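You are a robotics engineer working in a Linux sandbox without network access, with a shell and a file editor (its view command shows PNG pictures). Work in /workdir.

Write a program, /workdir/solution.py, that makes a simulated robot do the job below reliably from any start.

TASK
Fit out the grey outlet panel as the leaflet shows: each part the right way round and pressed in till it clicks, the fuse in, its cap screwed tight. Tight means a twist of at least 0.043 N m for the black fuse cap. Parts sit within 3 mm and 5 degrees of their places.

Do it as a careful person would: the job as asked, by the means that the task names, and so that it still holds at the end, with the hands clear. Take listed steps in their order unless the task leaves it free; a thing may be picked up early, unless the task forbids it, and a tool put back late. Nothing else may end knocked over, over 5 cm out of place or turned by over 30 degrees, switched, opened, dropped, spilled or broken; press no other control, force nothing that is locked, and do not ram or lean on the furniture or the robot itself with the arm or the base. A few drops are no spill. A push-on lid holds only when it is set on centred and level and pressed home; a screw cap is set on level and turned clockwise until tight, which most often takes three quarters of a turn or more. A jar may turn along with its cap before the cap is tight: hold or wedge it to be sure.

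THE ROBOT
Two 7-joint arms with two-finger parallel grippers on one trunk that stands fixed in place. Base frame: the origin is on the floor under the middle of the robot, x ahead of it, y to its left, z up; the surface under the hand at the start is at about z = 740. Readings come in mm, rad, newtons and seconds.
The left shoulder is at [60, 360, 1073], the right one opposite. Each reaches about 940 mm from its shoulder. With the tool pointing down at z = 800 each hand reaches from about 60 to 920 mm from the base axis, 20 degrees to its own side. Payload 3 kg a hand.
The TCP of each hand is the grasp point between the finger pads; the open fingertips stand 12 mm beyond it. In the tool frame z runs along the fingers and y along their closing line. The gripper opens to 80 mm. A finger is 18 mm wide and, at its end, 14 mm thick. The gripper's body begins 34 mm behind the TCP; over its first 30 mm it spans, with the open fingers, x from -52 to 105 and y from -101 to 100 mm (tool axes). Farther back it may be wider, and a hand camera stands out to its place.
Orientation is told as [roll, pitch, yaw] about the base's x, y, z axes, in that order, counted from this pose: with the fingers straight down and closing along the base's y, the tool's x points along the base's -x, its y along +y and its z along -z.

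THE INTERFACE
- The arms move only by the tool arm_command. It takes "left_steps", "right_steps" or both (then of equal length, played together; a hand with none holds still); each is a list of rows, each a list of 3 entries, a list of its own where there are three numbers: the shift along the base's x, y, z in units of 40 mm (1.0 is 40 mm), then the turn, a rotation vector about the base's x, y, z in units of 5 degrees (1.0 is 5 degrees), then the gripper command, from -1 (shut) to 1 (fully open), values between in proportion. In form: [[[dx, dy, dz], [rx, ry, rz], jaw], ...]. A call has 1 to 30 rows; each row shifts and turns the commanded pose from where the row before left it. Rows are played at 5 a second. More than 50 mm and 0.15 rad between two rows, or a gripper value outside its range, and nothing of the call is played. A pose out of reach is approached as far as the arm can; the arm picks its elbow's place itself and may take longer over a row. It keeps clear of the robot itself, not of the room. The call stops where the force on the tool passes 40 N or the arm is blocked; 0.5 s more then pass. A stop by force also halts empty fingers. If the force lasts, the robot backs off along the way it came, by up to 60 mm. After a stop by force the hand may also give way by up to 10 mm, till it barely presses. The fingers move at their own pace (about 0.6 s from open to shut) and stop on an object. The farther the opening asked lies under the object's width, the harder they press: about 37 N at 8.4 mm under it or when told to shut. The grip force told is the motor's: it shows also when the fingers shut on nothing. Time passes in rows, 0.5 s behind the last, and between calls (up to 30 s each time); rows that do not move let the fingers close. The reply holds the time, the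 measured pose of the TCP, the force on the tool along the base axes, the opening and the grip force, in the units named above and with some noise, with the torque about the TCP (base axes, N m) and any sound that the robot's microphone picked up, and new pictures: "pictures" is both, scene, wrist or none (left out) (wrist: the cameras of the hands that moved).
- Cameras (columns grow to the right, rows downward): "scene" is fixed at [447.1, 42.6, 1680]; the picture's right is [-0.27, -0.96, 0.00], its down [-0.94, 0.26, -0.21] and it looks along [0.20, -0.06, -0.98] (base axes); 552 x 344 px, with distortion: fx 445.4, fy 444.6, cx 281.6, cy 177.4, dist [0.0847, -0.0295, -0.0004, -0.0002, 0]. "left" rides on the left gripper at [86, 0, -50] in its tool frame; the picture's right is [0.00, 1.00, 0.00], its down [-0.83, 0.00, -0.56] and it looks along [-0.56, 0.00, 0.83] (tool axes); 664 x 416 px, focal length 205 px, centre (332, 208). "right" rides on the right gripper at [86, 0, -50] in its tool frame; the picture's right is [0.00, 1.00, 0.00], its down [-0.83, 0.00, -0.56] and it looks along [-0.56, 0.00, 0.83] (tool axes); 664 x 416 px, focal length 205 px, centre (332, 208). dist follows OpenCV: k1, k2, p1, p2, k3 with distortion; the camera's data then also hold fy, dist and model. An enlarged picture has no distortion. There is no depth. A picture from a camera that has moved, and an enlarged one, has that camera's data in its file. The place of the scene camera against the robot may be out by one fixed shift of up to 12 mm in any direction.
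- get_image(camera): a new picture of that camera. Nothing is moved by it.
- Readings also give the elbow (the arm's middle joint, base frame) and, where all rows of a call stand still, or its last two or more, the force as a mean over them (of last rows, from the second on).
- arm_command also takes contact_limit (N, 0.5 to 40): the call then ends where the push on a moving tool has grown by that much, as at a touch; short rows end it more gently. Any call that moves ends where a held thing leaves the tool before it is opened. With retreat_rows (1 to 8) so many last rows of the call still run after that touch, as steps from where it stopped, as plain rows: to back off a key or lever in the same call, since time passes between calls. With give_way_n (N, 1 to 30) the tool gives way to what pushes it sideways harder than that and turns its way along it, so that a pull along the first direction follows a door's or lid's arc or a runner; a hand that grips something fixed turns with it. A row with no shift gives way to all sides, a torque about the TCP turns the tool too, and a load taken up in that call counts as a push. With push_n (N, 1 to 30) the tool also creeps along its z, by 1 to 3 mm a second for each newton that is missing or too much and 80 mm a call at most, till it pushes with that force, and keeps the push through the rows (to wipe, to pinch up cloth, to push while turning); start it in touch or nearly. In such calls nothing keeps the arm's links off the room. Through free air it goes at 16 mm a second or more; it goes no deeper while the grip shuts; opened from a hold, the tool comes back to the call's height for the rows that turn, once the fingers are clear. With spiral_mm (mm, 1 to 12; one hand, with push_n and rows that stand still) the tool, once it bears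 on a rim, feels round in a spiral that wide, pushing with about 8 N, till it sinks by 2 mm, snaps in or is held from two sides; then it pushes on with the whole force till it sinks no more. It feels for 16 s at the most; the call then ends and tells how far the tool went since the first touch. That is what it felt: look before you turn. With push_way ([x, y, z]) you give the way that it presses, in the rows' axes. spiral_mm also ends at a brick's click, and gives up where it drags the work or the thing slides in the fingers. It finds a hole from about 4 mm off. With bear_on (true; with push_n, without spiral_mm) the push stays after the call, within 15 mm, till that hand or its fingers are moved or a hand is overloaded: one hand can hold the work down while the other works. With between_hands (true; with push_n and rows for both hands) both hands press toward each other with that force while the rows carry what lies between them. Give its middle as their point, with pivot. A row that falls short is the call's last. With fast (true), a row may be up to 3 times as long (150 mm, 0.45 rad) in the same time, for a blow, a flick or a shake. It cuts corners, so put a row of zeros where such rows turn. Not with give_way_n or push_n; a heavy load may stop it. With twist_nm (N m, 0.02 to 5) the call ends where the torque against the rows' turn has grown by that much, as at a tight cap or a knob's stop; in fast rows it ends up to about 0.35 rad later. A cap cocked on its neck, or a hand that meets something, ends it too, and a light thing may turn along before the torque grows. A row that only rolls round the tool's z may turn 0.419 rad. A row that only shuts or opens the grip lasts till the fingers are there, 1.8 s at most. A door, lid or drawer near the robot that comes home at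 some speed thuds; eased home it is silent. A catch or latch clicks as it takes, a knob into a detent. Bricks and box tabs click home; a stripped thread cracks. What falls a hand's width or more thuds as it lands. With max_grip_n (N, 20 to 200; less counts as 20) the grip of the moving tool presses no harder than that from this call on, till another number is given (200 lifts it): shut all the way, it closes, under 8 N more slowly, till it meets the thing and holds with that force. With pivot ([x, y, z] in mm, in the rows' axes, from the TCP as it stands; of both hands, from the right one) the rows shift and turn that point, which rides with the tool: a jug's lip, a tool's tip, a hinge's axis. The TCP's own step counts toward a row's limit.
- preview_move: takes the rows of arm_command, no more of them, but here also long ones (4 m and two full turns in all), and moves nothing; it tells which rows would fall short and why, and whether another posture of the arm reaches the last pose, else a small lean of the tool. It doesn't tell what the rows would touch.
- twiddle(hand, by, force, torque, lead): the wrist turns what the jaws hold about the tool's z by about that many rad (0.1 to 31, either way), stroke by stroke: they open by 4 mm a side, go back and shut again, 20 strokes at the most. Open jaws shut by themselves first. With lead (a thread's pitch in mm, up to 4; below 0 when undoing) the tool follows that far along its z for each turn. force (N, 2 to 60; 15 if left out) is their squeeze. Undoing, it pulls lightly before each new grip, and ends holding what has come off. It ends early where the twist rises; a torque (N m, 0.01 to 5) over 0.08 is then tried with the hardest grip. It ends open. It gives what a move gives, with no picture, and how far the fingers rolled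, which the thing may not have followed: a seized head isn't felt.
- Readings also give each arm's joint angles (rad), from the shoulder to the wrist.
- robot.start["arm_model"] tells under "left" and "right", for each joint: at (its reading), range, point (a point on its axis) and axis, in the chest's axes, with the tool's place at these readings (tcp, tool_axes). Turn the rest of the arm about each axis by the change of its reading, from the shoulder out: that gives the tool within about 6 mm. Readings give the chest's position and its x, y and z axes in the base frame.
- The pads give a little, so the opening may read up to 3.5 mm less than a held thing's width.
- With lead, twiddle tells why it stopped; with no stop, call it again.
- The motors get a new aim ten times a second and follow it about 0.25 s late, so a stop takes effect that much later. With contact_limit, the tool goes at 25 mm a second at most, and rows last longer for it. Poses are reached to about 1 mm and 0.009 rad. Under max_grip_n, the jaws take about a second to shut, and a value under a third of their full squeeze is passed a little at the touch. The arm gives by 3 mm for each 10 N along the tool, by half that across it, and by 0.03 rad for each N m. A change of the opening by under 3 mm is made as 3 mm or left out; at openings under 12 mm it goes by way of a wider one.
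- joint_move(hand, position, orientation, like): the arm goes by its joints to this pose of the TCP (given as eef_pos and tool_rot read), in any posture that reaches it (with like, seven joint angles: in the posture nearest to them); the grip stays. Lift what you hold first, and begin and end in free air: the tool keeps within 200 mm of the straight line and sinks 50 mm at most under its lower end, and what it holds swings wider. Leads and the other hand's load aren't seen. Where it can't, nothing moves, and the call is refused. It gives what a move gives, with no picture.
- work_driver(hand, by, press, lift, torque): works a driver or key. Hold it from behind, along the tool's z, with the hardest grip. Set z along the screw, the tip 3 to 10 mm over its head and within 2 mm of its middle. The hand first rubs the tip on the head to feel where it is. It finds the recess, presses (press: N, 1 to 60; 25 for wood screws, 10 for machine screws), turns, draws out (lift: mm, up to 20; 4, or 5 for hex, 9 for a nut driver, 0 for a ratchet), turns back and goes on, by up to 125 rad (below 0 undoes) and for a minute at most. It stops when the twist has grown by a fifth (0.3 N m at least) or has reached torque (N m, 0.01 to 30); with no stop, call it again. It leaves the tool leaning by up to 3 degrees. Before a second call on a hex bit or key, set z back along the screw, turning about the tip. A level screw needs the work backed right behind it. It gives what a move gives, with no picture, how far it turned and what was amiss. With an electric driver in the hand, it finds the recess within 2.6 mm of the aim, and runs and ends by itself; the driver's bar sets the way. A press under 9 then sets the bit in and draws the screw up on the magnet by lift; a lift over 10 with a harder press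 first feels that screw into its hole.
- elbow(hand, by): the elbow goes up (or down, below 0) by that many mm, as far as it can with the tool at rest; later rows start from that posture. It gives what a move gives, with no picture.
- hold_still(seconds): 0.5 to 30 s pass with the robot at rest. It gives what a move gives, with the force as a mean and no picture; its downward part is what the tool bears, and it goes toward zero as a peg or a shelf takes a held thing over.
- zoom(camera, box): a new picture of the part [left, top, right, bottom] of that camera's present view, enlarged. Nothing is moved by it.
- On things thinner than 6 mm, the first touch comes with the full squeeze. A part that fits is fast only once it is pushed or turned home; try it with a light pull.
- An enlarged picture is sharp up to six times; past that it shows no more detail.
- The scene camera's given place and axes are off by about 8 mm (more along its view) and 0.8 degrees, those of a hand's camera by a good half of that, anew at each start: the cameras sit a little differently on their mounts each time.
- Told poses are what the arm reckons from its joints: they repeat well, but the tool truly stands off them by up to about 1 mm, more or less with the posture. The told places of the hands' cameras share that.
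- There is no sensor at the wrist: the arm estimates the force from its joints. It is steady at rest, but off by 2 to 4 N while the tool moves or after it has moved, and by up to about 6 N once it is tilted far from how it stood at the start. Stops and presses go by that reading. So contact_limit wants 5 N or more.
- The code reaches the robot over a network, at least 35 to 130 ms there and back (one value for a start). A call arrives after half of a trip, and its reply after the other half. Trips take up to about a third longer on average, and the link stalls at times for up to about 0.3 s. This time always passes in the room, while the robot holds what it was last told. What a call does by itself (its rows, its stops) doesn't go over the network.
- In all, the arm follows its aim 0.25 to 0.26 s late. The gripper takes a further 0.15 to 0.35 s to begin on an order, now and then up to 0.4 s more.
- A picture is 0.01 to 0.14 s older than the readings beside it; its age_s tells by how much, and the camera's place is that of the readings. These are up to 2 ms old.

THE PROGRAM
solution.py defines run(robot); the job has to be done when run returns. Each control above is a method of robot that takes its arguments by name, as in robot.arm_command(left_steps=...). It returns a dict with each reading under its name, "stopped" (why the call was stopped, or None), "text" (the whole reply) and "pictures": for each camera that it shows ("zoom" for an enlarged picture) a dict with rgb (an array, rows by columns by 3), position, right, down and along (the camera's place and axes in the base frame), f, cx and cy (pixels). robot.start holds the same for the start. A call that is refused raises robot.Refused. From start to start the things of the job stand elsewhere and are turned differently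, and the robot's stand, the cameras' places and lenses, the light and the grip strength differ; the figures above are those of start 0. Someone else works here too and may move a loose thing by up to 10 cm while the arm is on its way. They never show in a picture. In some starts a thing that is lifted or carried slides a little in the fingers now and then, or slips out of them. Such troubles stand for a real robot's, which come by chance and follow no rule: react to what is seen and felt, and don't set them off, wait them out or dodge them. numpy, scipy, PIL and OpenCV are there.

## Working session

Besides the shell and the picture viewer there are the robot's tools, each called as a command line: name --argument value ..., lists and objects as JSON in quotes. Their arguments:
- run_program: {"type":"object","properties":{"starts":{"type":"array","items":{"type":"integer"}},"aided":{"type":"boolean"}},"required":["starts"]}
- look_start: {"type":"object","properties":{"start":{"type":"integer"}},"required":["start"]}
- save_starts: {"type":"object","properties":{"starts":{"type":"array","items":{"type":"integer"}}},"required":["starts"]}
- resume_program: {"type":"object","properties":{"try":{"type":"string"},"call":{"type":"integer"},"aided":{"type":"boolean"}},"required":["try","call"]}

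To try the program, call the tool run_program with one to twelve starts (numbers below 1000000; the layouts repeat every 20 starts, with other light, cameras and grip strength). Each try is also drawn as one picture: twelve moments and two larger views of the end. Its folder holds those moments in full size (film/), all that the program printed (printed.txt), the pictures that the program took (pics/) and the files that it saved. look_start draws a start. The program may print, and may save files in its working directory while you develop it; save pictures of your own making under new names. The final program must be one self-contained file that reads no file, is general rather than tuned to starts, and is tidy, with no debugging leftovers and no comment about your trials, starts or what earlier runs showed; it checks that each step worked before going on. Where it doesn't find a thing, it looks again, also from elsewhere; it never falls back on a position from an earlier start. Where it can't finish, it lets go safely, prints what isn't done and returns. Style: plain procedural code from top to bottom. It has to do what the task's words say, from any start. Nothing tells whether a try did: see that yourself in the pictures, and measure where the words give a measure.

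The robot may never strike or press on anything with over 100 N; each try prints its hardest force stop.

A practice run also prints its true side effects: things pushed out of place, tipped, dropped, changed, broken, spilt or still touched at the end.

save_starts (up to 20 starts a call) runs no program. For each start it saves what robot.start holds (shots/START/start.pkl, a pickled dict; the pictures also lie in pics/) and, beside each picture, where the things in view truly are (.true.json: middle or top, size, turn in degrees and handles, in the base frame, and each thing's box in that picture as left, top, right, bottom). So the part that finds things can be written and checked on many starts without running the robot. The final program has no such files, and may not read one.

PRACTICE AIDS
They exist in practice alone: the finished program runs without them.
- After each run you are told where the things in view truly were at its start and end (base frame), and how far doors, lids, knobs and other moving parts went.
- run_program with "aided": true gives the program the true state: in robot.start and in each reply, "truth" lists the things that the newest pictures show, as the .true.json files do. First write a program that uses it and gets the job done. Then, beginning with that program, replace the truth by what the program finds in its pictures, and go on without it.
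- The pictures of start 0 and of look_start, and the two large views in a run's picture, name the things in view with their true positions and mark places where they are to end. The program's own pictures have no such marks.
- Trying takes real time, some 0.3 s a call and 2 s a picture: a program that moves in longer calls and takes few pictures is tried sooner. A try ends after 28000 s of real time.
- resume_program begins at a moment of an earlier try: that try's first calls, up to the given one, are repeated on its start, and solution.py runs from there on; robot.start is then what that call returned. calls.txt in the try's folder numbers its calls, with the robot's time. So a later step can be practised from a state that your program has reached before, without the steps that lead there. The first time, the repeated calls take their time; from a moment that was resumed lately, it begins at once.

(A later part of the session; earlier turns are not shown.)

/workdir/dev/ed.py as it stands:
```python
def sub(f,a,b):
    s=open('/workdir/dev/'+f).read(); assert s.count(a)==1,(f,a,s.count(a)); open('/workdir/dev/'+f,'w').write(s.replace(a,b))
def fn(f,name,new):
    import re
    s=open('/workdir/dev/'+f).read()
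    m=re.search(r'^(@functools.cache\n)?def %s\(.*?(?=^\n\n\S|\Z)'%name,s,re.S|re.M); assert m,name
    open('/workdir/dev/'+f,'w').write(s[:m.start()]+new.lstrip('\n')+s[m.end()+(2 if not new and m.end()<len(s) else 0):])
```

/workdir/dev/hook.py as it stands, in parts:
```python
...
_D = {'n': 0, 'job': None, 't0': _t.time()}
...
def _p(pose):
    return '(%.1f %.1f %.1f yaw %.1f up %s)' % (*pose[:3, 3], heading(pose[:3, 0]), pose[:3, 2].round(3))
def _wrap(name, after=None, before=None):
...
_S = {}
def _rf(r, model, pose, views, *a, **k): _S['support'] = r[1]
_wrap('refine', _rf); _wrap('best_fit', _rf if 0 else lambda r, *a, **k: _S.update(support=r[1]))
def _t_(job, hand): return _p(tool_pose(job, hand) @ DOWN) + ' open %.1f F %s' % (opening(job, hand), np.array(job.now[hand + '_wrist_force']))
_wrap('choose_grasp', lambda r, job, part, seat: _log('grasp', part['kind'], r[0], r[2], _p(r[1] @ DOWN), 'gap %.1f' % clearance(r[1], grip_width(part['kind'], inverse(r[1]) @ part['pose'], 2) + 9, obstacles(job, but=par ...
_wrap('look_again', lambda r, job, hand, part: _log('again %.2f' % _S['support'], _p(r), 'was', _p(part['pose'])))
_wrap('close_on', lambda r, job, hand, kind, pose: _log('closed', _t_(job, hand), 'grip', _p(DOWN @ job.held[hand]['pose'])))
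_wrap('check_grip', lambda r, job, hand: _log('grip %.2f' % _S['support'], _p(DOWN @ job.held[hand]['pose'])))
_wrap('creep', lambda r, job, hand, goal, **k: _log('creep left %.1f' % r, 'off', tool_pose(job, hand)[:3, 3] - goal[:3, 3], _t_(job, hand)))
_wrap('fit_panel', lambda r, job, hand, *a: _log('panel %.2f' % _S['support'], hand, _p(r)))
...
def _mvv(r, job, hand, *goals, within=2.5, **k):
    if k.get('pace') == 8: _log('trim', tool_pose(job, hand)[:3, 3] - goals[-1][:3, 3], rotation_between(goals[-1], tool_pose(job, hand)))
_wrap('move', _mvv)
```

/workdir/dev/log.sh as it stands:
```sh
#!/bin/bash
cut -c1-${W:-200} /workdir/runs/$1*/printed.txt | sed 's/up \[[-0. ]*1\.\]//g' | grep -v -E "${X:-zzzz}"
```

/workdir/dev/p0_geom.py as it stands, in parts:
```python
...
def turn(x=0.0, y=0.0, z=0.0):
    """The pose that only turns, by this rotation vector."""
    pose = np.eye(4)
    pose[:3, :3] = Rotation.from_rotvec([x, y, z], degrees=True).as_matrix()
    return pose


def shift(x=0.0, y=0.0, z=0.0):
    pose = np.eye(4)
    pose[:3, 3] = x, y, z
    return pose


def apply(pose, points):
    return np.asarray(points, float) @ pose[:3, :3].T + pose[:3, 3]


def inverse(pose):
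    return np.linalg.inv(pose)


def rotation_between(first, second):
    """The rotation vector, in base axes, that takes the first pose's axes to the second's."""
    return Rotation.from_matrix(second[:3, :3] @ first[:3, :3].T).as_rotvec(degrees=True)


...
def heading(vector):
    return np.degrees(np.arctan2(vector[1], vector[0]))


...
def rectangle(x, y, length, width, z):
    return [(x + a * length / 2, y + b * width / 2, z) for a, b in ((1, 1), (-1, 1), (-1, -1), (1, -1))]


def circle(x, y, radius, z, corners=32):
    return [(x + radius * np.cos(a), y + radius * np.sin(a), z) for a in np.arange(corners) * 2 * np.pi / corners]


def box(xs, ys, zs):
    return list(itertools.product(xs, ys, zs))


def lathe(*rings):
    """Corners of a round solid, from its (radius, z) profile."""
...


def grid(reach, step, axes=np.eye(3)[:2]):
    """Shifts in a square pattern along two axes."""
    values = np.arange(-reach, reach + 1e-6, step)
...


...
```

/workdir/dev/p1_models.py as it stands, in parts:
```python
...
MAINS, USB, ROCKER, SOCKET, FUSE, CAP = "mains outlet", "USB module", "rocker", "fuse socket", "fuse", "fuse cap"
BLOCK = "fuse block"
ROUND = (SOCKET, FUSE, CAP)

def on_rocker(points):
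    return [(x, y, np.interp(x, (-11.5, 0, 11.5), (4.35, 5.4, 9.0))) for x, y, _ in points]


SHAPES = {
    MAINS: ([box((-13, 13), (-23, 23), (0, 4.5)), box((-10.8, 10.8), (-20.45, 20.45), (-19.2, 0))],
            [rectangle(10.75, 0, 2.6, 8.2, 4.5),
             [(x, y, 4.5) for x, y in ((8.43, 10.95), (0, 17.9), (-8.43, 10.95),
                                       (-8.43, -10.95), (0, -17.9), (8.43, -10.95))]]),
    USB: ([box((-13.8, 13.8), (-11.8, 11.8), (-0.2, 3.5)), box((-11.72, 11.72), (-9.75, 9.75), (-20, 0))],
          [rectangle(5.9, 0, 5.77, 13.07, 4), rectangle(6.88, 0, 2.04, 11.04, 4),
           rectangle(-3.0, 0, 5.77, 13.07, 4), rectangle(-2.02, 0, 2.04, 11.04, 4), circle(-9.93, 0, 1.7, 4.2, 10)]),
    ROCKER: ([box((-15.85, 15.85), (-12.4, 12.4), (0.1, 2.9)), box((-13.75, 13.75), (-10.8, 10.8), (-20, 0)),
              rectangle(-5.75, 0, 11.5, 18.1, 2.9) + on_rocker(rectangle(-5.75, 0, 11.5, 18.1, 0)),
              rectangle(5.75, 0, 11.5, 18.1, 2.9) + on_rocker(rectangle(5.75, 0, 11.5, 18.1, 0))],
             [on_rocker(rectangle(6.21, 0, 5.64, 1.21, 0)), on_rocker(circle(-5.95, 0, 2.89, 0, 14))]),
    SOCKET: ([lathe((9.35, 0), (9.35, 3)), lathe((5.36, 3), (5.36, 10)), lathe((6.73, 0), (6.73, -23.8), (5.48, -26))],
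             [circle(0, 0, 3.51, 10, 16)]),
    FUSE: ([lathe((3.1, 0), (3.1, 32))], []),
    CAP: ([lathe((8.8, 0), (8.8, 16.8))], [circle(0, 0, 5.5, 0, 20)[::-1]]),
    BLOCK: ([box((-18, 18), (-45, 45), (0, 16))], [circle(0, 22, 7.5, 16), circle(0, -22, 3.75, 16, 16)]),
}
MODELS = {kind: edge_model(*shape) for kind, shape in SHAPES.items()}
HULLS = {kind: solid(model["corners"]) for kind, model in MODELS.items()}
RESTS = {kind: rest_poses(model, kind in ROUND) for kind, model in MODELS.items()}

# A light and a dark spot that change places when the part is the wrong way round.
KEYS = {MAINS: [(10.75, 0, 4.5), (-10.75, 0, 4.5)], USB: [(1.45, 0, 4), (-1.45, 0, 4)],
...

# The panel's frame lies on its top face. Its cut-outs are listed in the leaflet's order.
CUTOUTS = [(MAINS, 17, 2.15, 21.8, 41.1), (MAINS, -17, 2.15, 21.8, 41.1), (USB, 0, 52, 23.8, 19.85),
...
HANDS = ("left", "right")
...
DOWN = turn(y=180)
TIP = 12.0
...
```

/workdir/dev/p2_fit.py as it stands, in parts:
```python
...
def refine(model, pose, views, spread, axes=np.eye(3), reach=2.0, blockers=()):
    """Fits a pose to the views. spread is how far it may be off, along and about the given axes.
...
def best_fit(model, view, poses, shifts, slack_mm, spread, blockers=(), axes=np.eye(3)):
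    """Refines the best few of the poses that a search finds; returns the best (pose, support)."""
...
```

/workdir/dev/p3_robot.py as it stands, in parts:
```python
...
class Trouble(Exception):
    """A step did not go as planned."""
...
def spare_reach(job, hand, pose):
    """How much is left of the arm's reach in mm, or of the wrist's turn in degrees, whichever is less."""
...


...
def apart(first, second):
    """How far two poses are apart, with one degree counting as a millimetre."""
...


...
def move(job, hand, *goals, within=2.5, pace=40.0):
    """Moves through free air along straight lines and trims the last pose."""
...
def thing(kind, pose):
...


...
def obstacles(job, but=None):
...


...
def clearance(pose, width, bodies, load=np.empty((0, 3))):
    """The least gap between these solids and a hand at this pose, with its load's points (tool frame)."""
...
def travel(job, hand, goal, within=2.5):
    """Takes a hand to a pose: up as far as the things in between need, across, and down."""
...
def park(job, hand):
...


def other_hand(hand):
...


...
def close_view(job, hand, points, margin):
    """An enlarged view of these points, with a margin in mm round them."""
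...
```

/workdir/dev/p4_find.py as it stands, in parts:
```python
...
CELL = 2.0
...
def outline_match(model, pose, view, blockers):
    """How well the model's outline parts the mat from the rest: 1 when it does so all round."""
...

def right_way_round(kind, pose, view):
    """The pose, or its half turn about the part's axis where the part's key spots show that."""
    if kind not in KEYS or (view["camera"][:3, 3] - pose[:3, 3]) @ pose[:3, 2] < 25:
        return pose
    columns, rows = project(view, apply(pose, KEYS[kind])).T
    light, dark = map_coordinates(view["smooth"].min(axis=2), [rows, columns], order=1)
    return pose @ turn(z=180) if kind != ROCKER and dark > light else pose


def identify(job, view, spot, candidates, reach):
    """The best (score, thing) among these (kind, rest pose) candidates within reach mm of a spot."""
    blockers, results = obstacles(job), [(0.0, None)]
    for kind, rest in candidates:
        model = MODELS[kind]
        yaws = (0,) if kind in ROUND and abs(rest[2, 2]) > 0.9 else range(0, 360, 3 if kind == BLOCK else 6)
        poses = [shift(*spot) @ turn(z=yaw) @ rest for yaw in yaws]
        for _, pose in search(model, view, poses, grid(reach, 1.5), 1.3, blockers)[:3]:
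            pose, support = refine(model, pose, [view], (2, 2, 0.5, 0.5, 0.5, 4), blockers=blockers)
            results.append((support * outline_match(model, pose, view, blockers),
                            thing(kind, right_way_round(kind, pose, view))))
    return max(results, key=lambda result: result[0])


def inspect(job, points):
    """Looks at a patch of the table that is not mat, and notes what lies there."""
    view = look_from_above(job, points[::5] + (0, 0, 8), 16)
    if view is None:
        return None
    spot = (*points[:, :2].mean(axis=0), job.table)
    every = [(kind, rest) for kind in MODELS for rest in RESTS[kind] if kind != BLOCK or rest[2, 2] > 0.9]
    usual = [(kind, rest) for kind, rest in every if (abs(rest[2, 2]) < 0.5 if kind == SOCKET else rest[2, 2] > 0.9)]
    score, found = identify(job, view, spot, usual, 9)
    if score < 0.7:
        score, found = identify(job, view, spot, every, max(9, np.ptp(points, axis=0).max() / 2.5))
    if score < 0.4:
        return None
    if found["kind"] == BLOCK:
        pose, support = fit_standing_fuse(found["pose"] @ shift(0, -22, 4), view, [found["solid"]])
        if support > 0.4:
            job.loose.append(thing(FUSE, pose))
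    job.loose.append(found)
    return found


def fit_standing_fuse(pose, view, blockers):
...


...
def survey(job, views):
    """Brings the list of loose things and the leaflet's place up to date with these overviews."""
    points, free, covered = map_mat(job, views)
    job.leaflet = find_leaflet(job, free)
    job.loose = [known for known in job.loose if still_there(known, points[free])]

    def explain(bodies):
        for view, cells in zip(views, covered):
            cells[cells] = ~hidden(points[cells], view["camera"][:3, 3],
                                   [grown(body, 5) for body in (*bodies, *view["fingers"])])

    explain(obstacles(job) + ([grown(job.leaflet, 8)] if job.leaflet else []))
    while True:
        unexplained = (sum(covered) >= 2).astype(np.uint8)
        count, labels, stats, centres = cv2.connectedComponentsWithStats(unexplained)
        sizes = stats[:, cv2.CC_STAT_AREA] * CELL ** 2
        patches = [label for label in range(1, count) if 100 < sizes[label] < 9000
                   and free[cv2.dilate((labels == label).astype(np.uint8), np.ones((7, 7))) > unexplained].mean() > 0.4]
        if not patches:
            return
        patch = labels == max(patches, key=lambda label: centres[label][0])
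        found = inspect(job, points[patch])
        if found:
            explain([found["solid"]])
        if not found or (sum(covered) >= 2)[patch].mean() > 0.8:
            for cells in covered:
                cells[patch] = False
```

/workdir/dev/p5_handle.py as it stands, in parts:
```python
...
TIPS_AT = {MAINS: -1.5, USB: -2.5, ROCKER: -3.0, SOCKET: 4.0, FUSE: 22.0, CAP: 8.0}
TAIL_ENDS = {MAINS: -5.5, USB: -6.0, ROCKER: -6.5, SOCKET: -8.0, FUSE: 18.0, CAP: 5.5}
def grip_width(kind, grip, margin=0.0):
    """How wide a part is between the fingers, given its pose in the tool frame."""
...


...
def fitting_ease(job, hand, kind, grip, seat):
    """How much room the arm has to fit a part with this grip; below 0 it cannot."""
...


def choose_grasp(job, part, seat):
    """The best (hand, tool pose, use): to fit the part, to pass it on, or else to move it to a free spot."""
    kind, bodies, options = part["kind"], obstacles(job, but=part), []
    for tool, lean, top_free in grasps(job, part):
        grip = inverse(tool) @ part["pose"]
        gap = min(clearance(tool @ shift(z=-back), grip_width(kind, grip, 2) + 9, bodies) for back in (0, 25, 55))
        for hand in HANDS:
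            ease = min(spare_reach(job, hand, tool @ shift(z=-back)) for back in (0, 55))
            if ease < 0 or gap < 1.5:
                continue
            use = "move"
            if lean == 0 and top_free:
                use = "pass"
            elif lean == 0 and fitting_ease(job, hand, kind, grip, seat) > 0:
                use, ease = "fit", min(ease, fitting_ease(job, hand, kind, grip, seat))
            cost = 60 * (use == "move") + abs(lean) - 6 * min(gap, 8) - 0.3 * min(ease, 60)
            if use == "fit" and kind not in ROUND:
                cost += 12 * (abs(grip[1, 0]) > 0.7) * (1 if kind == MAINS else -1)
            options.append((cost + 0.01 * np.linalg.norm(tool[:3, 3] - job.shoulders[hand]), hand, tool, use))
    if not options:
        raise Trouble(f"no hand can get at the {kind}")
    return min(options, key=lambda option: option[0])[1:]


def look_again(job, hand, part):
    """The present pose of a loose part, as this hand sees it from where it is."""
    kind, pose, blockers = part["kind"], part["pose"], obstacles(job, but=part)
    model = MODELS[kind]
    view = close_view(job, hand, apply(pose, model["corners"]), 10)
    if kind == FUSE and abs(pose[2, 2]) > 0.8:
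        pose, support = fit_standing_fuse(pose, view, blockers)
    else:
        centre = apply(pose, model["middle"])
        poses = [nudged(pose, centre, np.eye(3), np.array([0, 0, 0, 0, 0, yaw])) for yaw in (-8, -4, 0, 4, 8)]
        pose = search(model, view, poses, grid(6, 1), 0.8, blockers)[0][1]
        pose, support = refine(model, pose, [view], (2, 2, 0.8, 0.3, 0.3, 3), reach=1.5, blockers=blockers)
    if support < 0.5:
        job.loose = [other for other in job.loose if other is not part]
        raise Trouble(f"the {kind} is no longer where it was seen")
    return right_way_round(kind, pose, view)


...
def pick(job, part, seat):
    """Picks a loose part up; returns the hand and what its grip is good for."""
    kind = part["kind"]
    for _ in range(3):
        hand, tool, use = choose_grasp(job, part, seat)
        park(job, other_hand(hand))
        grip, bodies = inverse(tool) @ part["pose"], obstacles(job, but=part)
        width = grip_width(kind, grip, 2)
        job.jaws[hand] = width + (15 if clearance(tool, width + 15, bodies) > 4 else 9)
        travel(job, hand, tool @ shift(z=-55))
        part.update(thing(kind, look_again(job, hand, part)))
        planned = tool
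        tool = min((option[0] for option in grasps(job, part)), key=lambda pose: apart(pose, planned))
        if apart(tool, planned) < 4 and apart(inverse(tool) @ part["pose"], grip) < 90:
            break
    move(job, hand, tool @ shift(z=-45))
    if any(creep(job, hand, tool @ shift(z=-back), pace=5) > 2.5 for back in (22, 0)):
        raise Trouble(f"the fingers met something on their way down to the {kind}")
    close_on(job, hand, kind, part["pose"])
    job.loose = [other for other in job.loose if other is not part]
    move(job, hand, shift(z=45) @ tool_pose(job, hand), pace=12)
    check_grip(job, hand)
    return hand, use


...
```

```bash
cd /workdir; python3 - <<'E'
exec(open('/workdir/dev/ed.py').read())
s=open('/workdir/dev/p1_models.py').read()
a=s.index('def on_rocker'); b=s.index('MODELS = ')
s=s[:a]+'''def on_rocker(points):
    return [(x, y, np.interp(x, (-11.6, 0, 11.6), (4.45, 5.7, 9.05))) for x, y, _ in points]


# Each shape is a list of convex solids and a list of flat marks on them.
SHAPES = {
    MAINS: ([box((-13, 13), (-23, 23), (0, 4.5)), box((-10.6, 10.6), (-20.55, 20.55), (-19.2, 0))],
            [rectangle(10.85, 0, 2.65, 8.15, 4.5),
             [(x, y, 4.5) for x, y in ((8.42, 10.95), (0, 17.9), (-8.42, 10.95),
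                                       (-8.42, -10.95), (0, -17.9), (8.42, -10.95))]]),
    USB: ([box((-13.95, 13.95), (-11.95, 11.95), (0.3, 3.8)), box((-11.7, 11.7), (-9.77, 9.77), (-19.1, 0.3))],
          [rectangle(5.97, 0, 5.8, 13.2, 4.35), rectangle(6.92, 0, 2.03, 11.1, 4.35),
           rectangle(-2.98, 0, 5.8, 13.2, 4.35), rectangle(-2.03, 0, 2.03, 11.1, 4.35),
           circle(-9.95, 0, 1.74, 4.45, 10)]),
    ROCKER: ([box((-15.85, 15.85), (-12.2, 12.2), (0, 3.05)), box((-13.8, 13.8), (-10.8, 10.8), (-19.0, 0)),
              rectangle(-5.8, 0, 11.6, 18.1, 3.05) + on_rocker(rectangle(-5.8, 0, 11.6, 18.1, 0)),
              rectangle(5.8, 0, 11.6, 18.1, 3.05) + on_rocker(rectangle(5.8, 0, 11.6, 18.1, 0))],
             [on_rocker(rectangle(6.25, 0, 5.75, 1.2, 0)), on_rocker(circle(-6.0, 0, 2.92, 0, 14))]),
    SOCKET: ([lathe((9.47, 0), (9.47, 3)), lathe((5.42, 3), (5.42, 10)), lathe((6.85, 0), (6.85, -24), (5.65, -25.9))],
             [circle(0, 0, 3.51, 10, 16)]),
    FUSE: ([lathe((3.13, 0), (3.13, 5.75)), lathe((3.07, 5.75), (3.07, 25.85)), lathe((3.13, 25.85), (3.13, 31.6))], []),
    CAP: ([lathe((8.8, 0), (8.8, 16.8))], [circle(0, 0, 5.5, 0, 20)[::-1]]),
    BLOCK: ([box((-18, 18), (-45, 45), (0, 16))], [circle(0, 22, 7.5, 16), circle(0, -22, 3.75, 16, 16)]),
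}
'''+s[b:]
a=s.index('# A light and a dark'); b=s.index("# The panel's frame")
s=s[:a]+s[b:]
open('/workdir/dev/p1_models.py','w').write(s)
fn('p4_find.py','right_way_round','''
def right_way_round(kind, pose, view, blockers):
    """The pose, or its half turn about the part's axis where the part's marks show that."""
    if kind in ROUND:
        return pose
    (_, support), (turned, turned_support) = [
        refine(MODELS[kind], start, [view], (0.5, 0.5, 0.5, 0.5, 0.5, 0.5), reach=1.0, blockers=blockers)
        for start in (pose, pose @ turn(z=180))]
    return turned if turned_support > support + 0.015 else pose
''')
sub('p4_find.py','''            pose, support = refine(model, pose, [view], (2, 2, 0.5, 0.5, 0.5, 4), blockers=blockers)
            results.append((support * outline_match(model, pose, view, blockers),
                            thing(kind, right_way_round(kind, pose, view))))
    return max(results, key=lambda result: result[0])
''','''            pose, support = refine(model, pose, [view], (2, 2, 0.7, 0.3, 0.3, 4), blockers=blockers)
            results.append((support * outline_match(model, pose, view, blockers), kind, pose))
    score, kind, pose = max(results, key=lambda result: result[0])
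    return score, thing(kind, right_way_round(kind, pose, view, blockers)) if score else None
''')
sub('p4_find.py','[(0.0, None)]','[(0.0, None, None)]')
sub('p4_find.py','every, max(9, np.ptp(points, axis=0).max() / 2.5))','every, np.clip(np.ptp(points, axis=0).max() / 2.5, 9, 27))')
sub('p4_find.py','''if 100 < sizes[label] < 9000
''','''if sizes[label] > 100 and stats[label, 2:4].max() * CELL < 180
''')
fn('p5_handle.py','grasps','''
def grasps(part):
    """The (tool pose, use, cost) that can take a part: to fit it, to pass it on, or only to move it."""
    kind, pose = part["kind"], part["pose"]
    axis, corners = pose[:3, 2], part["solid"]["corners"]
    floor = corners[:, 2].min()

    def tool_at(tips, yaw, offset=0.0, lean=0.0):
        z = max(tips[2], floor + 1.2 + 9 * abs(np.sin(np.radians(lean))))
        return shift(*tips[:2], z) @ turn(z=yaw) @ shift(x=offset) @ turn(y=lean) @ shift(z=TIP) @ DOWN

    if abs(axis[2]) > 0.8:
        tips = apply(pose, (0, 0, TIPS_AT[kind] if axis[2] > 0 else TAIL_ENDS[kind]))
        yaws = heading(pose[:3, 0]) + np.arange(0, 360, 15 if kind in ROUND else 90)
        for yaw in yaws:
            yield tool_at(tips, yaw), "fit" if axis[2] > 0 else "pass", 0.0
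    else:
        yield tool_at(apply(pose, (0, 0, TAIL_ENDS[kind] - 9)) - (0, 0, 8), heading(axis)), "pass", 0.0
        tips = apply(pose, MODELS[kind]["middle"]) - (0, 0, 8)
        yaws = heading(axis) + np.arange(0, 360, 90)
    for yaw in yaws:
        limit = np.ptp(apply(turn(z=-yaw), corners)[:, 0]) / 2 - 3
        offsets = limit * np.array([0, 0.5, -0.5, 1, -1]) if limit > 2 else [0.0]
        for offset, lean in itertools.product(offsets, (0, 12, -12, 24, -24)):
            yield tool_at(tips, yaw, offset, lean), "move", 60 + abs(lean) + abs(offset)
''')
fn('p5_handle.py','choose_grasp','''
def choose_grasp(job, part, seat):
    """The best (hand, tool pose, opening, use) for taking a part."""
    kind, bodies, best_cost, best = part["kind"], obstacles(job, but=part), np.inf, None
    for tool, use, cost in sorted(grasps(part), key=lambda grasp: grasp[2]):
        if cost > best_cost + 18:
            break
        grip, way_in = inverse(tool) @ part["pose"], [tool @ shift(z=-back) for back in (0, 25, 55)]
        for spare, needed, penalty in ((15, 8, 0), (13, 4, 10), (9, 2, 35), (6, 1, 90), (4, 0, 150)):
            width = grip_width(kind, grip, 2) + spare
            if width <= 80 and all(clearance(pose, width, bodies) > needed for pose in way_in):
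                break
        else:
            continue
        if use == "fit" and kind not in ROUND and (abs(grip[1, 0]) > 0.7) == (kind == MAINS):
            penalty += 20
        for hand in HANDS:
            ease = min(spare_reach(job, hand, pose) for pose in way_in)
            if use == "fit":
                ease = min(ease, fitting_ease(job, hand, kind, grip, seat))
            total = cost + penalty - 0.3 * min(ease, 60) + 0.01 * np.linalg.norm(tool[:3, 3] - job.shoulders[hand])
            if ease > 0 and total < best_cost:
                best_cost, best = total, (hand, tool, width, use)
    if best is None:
        raise Trouble(f"no hand can get at the {kind}")
    return best
''')
fn('p5_handle.py','look_again','''
def look_again(job, hand, part):
    """The present pose of a loose part, as this hand sees it from where it is."""
    kind, pose, blockers = part["kind"], part["pose"], obstacles(job, but=part)
    model, standing = MODELS[kind], abs(pose[2, 2]) > 0.8
    view = close_view(job, hand, apply(pose, model["corners"]), 10)
    if kind == FUSE and standing:
        pose, support = fit_standing_fuse(pose, view, blockers)
    else:
        centre, yaws = apply(pose, model["middle"]), (0,) if standing and kind in ROUND else (-8, -4, 0, 4, 8)
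        poses = [shift(*centre) @ turn(z=yaw) @ shift(*-centre) @ pose for yaw in yaws]
        pose, support = best_fit(model, view, poses, grid(6, 0.75), 0.7, (2, 2, 0.8, 0.3, 0.3, 3), blockers)
    if support < 0.55:
        job.loose = [other for other in job.loose if other is not part]
        raise Trouble(f"the {kind} is no longer where it was seen")
    return right_way_round(kind, pose, view, blockers)
''')
sub('p5_handle.py','right_way_round(kind, pose, view)\n\n\ndef pick','right_way_round(kind, pose, view, blockers)\n\n\ndef pick')
sub('p6_fit_parts.py','right_way_round(kind, pose, view)','right_way_round(kind, pose, view, blockers)')
s=open('/workdir/dev/p5_handle.py').read()
a=s.index('        hand, tool, use = choose_grasp'); b=s.index('    move(job, hand, tool @ shift(z=-45))')
s=s[:a]+'''        hand, tool, width, use = choose_grasp(job, part, seat)
        park(job, other_hand(hand))
        job.jaws[hand] = width
        travel(job, hand, tool @ shift(z=-55))
        planned, pose = tool, look_again(job, hand, part)
        tool = turn(z=rotation_between(part["pose"], pose)[2]) @ tool
        tool[:3, 3] = apply(pose @ inverse(part["pose"]), planned[:3, 3])
        part.update(thing(kind, pose))
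        if apart(tool, planned) < 3.5:
            break
    else:
        raise Trouble(f"the {kind} does not stay in one place")
'''+s[b:]
open('/workdir/dev/p5_handle.py','w').write(s)
sub('hook.py',"""r[0], r[2], _p(r[1] @ DOWN), 'gap %.1f' % clearance(r[1], grip_width(part['kind'], inverse(r[1]) @ part['pose'], 2) + 9, obstacles(job, but=part))""","""r[0], r[3], _p(r[1] @ DOWN), 'open %.0f gap %.1f' % (r[2], clearance(r[1], r[2], obstacles(job, but=part)))""")
sub('hook.py',"""_wrap('refine', _rf); _wrap('best_fit', _rf if 0 else lambda r, *a, **k: _S.update(support=r[1]))""","""_wrap('refine', _rf); _wrap('best_fit', lambda r, *a, **k: _S.update(support=r[1]))
_wrap('right_way_round', lambda r, k, p, *a: (_S.update(support=_S['keep']), r is not p and _log('flipped')), lambda *a: _S.update(keep=_S.get('support')))""")
sub('hook.py',"""    if k.get('pace') == 8: _log""","""    if 0: _log""")
sub('hook.py',"""lambda r, job, hand, goal, **k: _log('creep""","""lambda r, job, hand, goal, **k: r > 1.2 and _log('creep""")
s=open('/workdir/dev/hook.py').read()
s+='''
import builtins as _b, sys as _sys
_out = open('log.txt', 'w')
def _log(*a):
    j = _D['job']
    _b.print('[%4.0f %5.1f v%d]' % (_t.time() - _D['t0'], j.now['time_s'] if j else 0, _D['n']), *a, flush=True, file=_out)
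def print(*a):
    _log('PRINT', *a); _b.print(*a)
'''
open('/workdir/dev/hook.py','w').write(s)
E
sed -i 's/printed.txt/log.txt/' dev/log.sh; dev/build.sh
```

```text
1323 solution.py
```

run_program --starts '[1,3,5,6,7,8,9,10]'

```text
start 1: the program ran to its end; ended at 577 s after 274 calls; force stops 0; side effects: none; picture: runs/017_start1/film.png
truly, at the start (base frame, mm): white cartridge fuse middle [675.0, -212.0, 760.0], turned 90.0 degrees; black mains outlet middle [618.0, 268.0, 752.0], turned 124.0 degrees; black mains outlet middle [821.0, 327.0, 752.0], turned -16.0 degrees; grey usb module middle [624.0, 164.0, 752.0], turned 162.0 degrees; red rocker middle [537.0, -42.0, 754.0], turned -77.0 degrees; black fuse socket middle [696.0, -245.0, 748.0], turned -46.0 degrees; black fuse cap middle [567.0, -241.0, 748.0], turned 44.0 degrees; grey outlet panel middle [630.0, 30.0, 775.0], turned -90.0 degrees
truly, at the end (base frame, mm): white cartridge fuse middle [609.0, -20.0, 776.0], turned 86.0 degrees; black mains outlet middle [647.0, 32.0, 768.0], turned -90.0 degrees; black mains outlet middle [613.0, 32.0, 768.0], turned -90.0 degrees; grey usb module middle [630.0, 82.0, 768.0], turned -90.0 degrees; red rocker middle [644.0, -19.0, 771.0], turned -90.0 degrees; black fuse socket middle [609.0, -19.0, 768.0], turned -22.0 degrees; black fuse cap middle [609.0, -19.0, 788.0], turned 30.0 degrees

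start 3: the program ran to its end; ended at 572 s after 277 calls; force stops 0; side effects: none; picture: runs/017_start3/film.png
truly, at the start (base frame, mm): white cartridge fuse middle [625.0, -262.0, 760.0], turned 90.0 degrees; black mains outlet middle [555.0, 183.0, 752.0], turned 102.0 degrees; black mains outlet middle [654.0, 349.0, 752.0], turned -24.0 degrees; grey usb module middle [674.0, 21.0, 752.0], turned 151.0 degrees; red rocker middle [724.0, -140.0, 754.0], turned 2.0 degrees; black fuse socket middle [632.0, -343.0, 749.0], turned -176.0 degrees; black fuse cap middle [513.0, -164.0, 748.0], turned 11.0 degrees; grey outlet panel middle [580.0, -20.0, 775.0], turned -90.0 degrees
truly, at the end (base frame, mm): white cartridge fuse middle [559.0, -69.0, 776.0], turned -46.0 degrees; black mains outlet middle [597.0, -18.0, 768.0], turned -90.0 degrees; black mains outlet middle [563.0, -18.0, 768.0], turned -90.0 degrees; grey usb module middle [580.0, 32.0, 768.0], turned -90.0 degrees; red rocker middle [594.0, -69.0, 771.0], turned -90.0 degrees; black fuse socket middle [559.0, -69.0, 768.0], turned -29.0 degrees; black fuse cap middle [559.0, -69.0, 788.0], turned 14.0 degrees

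start 5: the program ran to its end; ended at 655 s after 290 calls; force stops 1, the hardest at 40 N; side effects: none; picture: runs/017_start5/film.png
truly, at the start (base frame, mm): white cartridge fuse middle [675.0, -312.0, 760.0], turned 90.0 degrees; black mains outlet middle [647.0, 74.0, 752.0], turned 25.0 degrees; black mains outlet middle [847.0, 102.0, 752.0], turned 126.0 degrees; grey usb module middle [751.0, 14.0, 752.0], turned -68.0 degrees; red rocker middle [580.0, -308.0, 754.0], turned -48.0 degrees; black fuse socket middle [739.0, -368.0, 749.0], turned 22.0 degrees; black fuse cap middle [750.0, -47.0, 748.0], turned -142.0 degrees; grey outlet panel middle [630.0, -70.0, 775.0], turned -90.0 degrees
truly, at the end (base frame, mm): white cartridge fuse middle [609.0, -119.0, 776.0], turned -46.0 degrees; black mains outlet middle [647.0, -68.0, 768.0], turned -90.0 degrees; black mains outlet middle [613.0, -68.0, 768.0], turned -90.0 degrees; grey usb module middle [630.0, -18.0, 768.0], turned -90.0 degrees; red rocker middle [644.0, -119.0, 771.0], turned -90.0 degrees; black fuse socket middle [609.0, -119.0, 768.0], turned 22.0 degrees; black fuse cap middle [609.0, -119.0, 788.0], turned 158.0 degrees

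start 6: the program ran to its end; ended at 547 s after 263 calls; force stops 0; side effects: none; picture: runs/017_start6/film.png
truly, at the start (base frame, mm): white cartridge fuse middle [675.0, -212.0, 760.0], turned 90.0 degrees; black mains outlet middle [677.0, 184.0, 752.0], turned -36.0 degrees; black mains outlet middle [688.0, 314.0, 752.0], turned -13.0 degrees; grey usb module middle [488.0, 132.0, 752.0], turned 2.0 degrees; red rocker middle [718.0, 1.0, 754.0], turned 25.0 degrees; black fuse socket middle [478.0, -11.0, 749.0], turned -19.0 degrees; black fuse cap middle [513.0, -178.0, 748.0], turned 33.0 degrees; grey outlet panel middle [630.0, 30.0, 775.0], turned -90.0 degrees
truly, at the end (base frame, mm): white cartridge fuse middle [609.0, -19.0, 776.0], turned 95.0 degrees; black mains outlet middle [647.0, 33.0, 768.0], turned -90.0 degrees; black mains outlet middle [613.0, 32.0, 768.0], turned -90.0 degrees; grey usb module middle [630.0, 82.0, 768.0], turned -90.0 degrees; red rocker middle [644.0, -18.0, 771.0], turned -90.0 degrees; black fuse socket middle [609.0, -19.0, 768.0], turned 0.0 degrees; black fuse cap middle [609.0, -19.0, 788.0], turned -59.0 degrees

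start 7: the program ran to its end; ended at 584 s after 281 calls; force stops 0; side effects: none; picture: runs/017_start7/film.png
truly, at the start (base frame, mm): white cartridge fuse middle [675.0, -212.0, 760.0], turned 90.0 degrees; black mains outlet middle [747.0, 157.0, 752.0], turned -123.0 degrees; black mains outlet middle [680.0, 294.0, 752.0], turned 13.0 degrees; grey usb module middle [732.0, 47.0, 752.0], turned -56.0 degrees; red rocker middle [595.0, -342.0, 754.0], turned 142.0 degrees; black fuse socket middle [459.0, -200.0, 749.0], turned -132.0 degrees; black fuse cap middle [646.0, -106.0, 748.0], turned 68.0 degrees; grey outlet panel middle [630.0, 30.0, 775.0], turned -90.0 degrees; leaflet middle [926.0, -7.0, 873.0], turned -79.0 degrees
truly, at the end (base frame, mm): white cartridge fuse middle [609.0, -19.0, 776.0], turned -52.0 degrees; black mains outlet middle [647.0, 33.0, 768.0], turned -90.0 degrees; black mains outlet middle [613.0, 32.0, 768.0], turned -90.0 degrees; grey usb module middle [630.0, 83.0, 768.0], turned -90.0 degrees; red rocker middle [644.0, -18.0, 771.0], turned -90.0 degrees; black fuse socket middle [609.0, -19.0, 768.0], turned 0.0 degrees; black fuse cap middle [609.0, -19.0, 788.0], turned 20.0 degrees
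mains outlet: the mains outlet is no longer where it was seen

start 8: the program ran to its end; ended at 594 s after 273 calls; force stops 0; side effects: none; picture: runs/017_start8/film.png
truly, at the start (base frame, mm): white cartridge fuse middle [675.0, -212.0, 760.0], turned 90.0 degrees; black mains outlet middle [769.0, 242.0, 752.0], turned 14.0 degrees; black mains outlet middle [649.0, 259.0, 752.0], turned -148.0 degrees; grey usb module middle [724.0, -24.0, 752.0], turned 49.0 degrees; red rocker middle [841.0, -258.0, 754.0], turned 24.0 degrees; black fuse socket middle [753.0, 139.0, 749.0], turned 111.0 degrees; black fuse cap middle [505.0, -104.0, 748.0], turned -87.0 degrees; grey outlet panel middle [630.0, 30.0, 775.0], turned -90.0 degrees
truly, at the end (base frame, mm): white cartridge fuse middle [609.0, -20.0, 776.0], turned -39.0 degrees; black mains outlet middle [613.0, 32.0, 768.0], turned -90.0 degrees; black mains outlet middle [647.0, 32.0, 768.0], turned -90.0 degrees; grey usb module middle [630.0, 82.0, 768.0], turned -90.0 degrees; red rocker middle [644.0, -19.0, 771.0], turned -90.0 degrees; black fuse socket middle [609.0, -19.0, 768.0], turned -1.0 degrees; black fuse cap middle [609.0, -19.0, 788.0], turned -70.0 degrees

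start 9: the program ran to its end; ended at 604 s after 326 calls; force stops 1, the hardest at 40 N; side effects: none; picture: runs/017_start9/film.png
truly, at the start (base frame, mm): white cartridge fuse middle [675.0, -262.0, 760.0], turned 90.0 degrees; black mains outlet middle [708.0, 246.0, 752.0], turned -46.0 degrees; black mains outlet middle [814.0, 187.0, 752.0], turned 76.0 degrees; grey usb module middle [726.0, -95.0, 752.0], turned -17.0 degrees; red rocker middle [539.0, 36.0, 754.0], turned -147.0 degrees; black fuse socket middle [719.0, -194.0, 749.0], turned -27.0 degrees; black fuse cap middle [547.0, -202.0, 748.0], turned -163.0 degrees; grey outlet panel middle [630.0, -20.0, 775.0], turned -90.0 degrees; leaflet middle [900.0, -110.0, 873.0], turned -81.0 degrees
truly, at the end (base frame, mm): white cartridge fuse middle [675.0, -262.0, 760.0], turned 90.0 degrees; black mains outlet middle [613.0, -18.0, 768.0], turned -90.0 degrees; black mains outlet middle [647.0, -18.0, 768.0], turned -90.0 degrees; grey usb module middle [630.0, 32.0, 768.0], turned -90.0 degrees; red rocker middle [644.0, -69.0, 771.0], turned -90.0 degrees; black fuse socket middle [480.0, 120.0, 758.0], turned -135.0 degrees; black fuse cap middle [547.0, -202.0, 748.0], turned -163.0 degrees
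mains outlet: the left hand was stopped: stopped in row 5 (left hand): the held thing left the tool; the commanded pose is now the measured one
mains outlet: the mains outlet is no longer where it was seen
fuse socket: the left hand was stopped: stopped in row 5 (left hand): the held thing left the tool; the commanded pose is now the measured one
fuse socket: the left hand cannot get to [609. -69. 840.]
fuse socket: the left hand cannot get to [609. -69. 839.]

start 10: the program ran to its end; ended at 623 s after 288 calls; force stops 1, the hardest at 47 N; side effects: none; picture: runs/017_start10/film.png
truly, at the start (base frame, mm): white cartridge fuse middle [625.0, -262.0, 760.0], turned 90.0 degrees; black mains outlet middle [700.0, 90.0, 752.0], turned 101.0 degrees; black mains outlet middle [717.0, 159.0, 752.0], turned -61.0 degrees; grey usb module middle [452.0, 25.0, 752.0], turned 113.0 degrees; red rocker middle [454.0, -109.0, 754.0], turned 122.0 degrees; black fuse socket middle [522.0, -257.0, 749.0], turned -152.0 degrees; black fuse cap middle [428.0, -254.0, 748.0], turned -136.0 degrees; grey outlet panel middle [580.0, -20.0, 775.0], turned -90.0 degrees
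truly, at the end (base frame, mm): white cartridge fuse middle [559.0, -69.0, 776.0], turned -23.0 degrees; black mains outlet middle [597.0, -18.0, 768.0], turned -90.0 degrees; black mains outlet middle [563.0, -18.0, 768.0], turned -90.0 degrees; grey usb module middle [580.0, 32.0, 768.0], turned -90.0 degrees; red rocker middle [594.0, -69.0, 771.0], turned -90.0 degrees; black fuse socket middle [559.0, -69.0, 768.0], turned 2.0 degrees; black fuse cap middle [559.0, -69.0, 788.0], turned 135.0 degrees
mains outlet: the fingers stopped at 0 mm, not on the mains outlet
```

```bash
cd /workdir; ls; ls dev; wc -l dev/p*.py; ls runs | tail -20
```

```text
dev
log.txt
pics
runs
shots
solution.py
start0
view
ba_panel.py
base0.py
build.sh
cal0.pkl
dbg.py
dims.py
dims2.py
ed.py
hook.py
lib.py
log.sh
mont.py
off.py
p0_geom.py
p1_models.py
p2_fit.py
p3_robot.py
p4_find.py
p5_handle.py
p6_fit_parts.py
p9_run.py
  129 dev/p0_geom.py
   86 dev/p1_models.py
  164 dev/p2_fit.py
  215 dev/p3_robot.py
  243 dev/p4_find.py
  236 dev/p5_handle.py
  119 dev/p6_fit_parts.py
   59 dev/p9_run.py
 1251 total
008_start0
009_start0
010_start0
011_start0
012_start0
013_start0
014_start0
015_start0
016_start1
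016_start2
016_start3
016_start4
017_start1
017_start10
017_start3
017_start5
017_start6
017_start7
017_start8
017_start9
```

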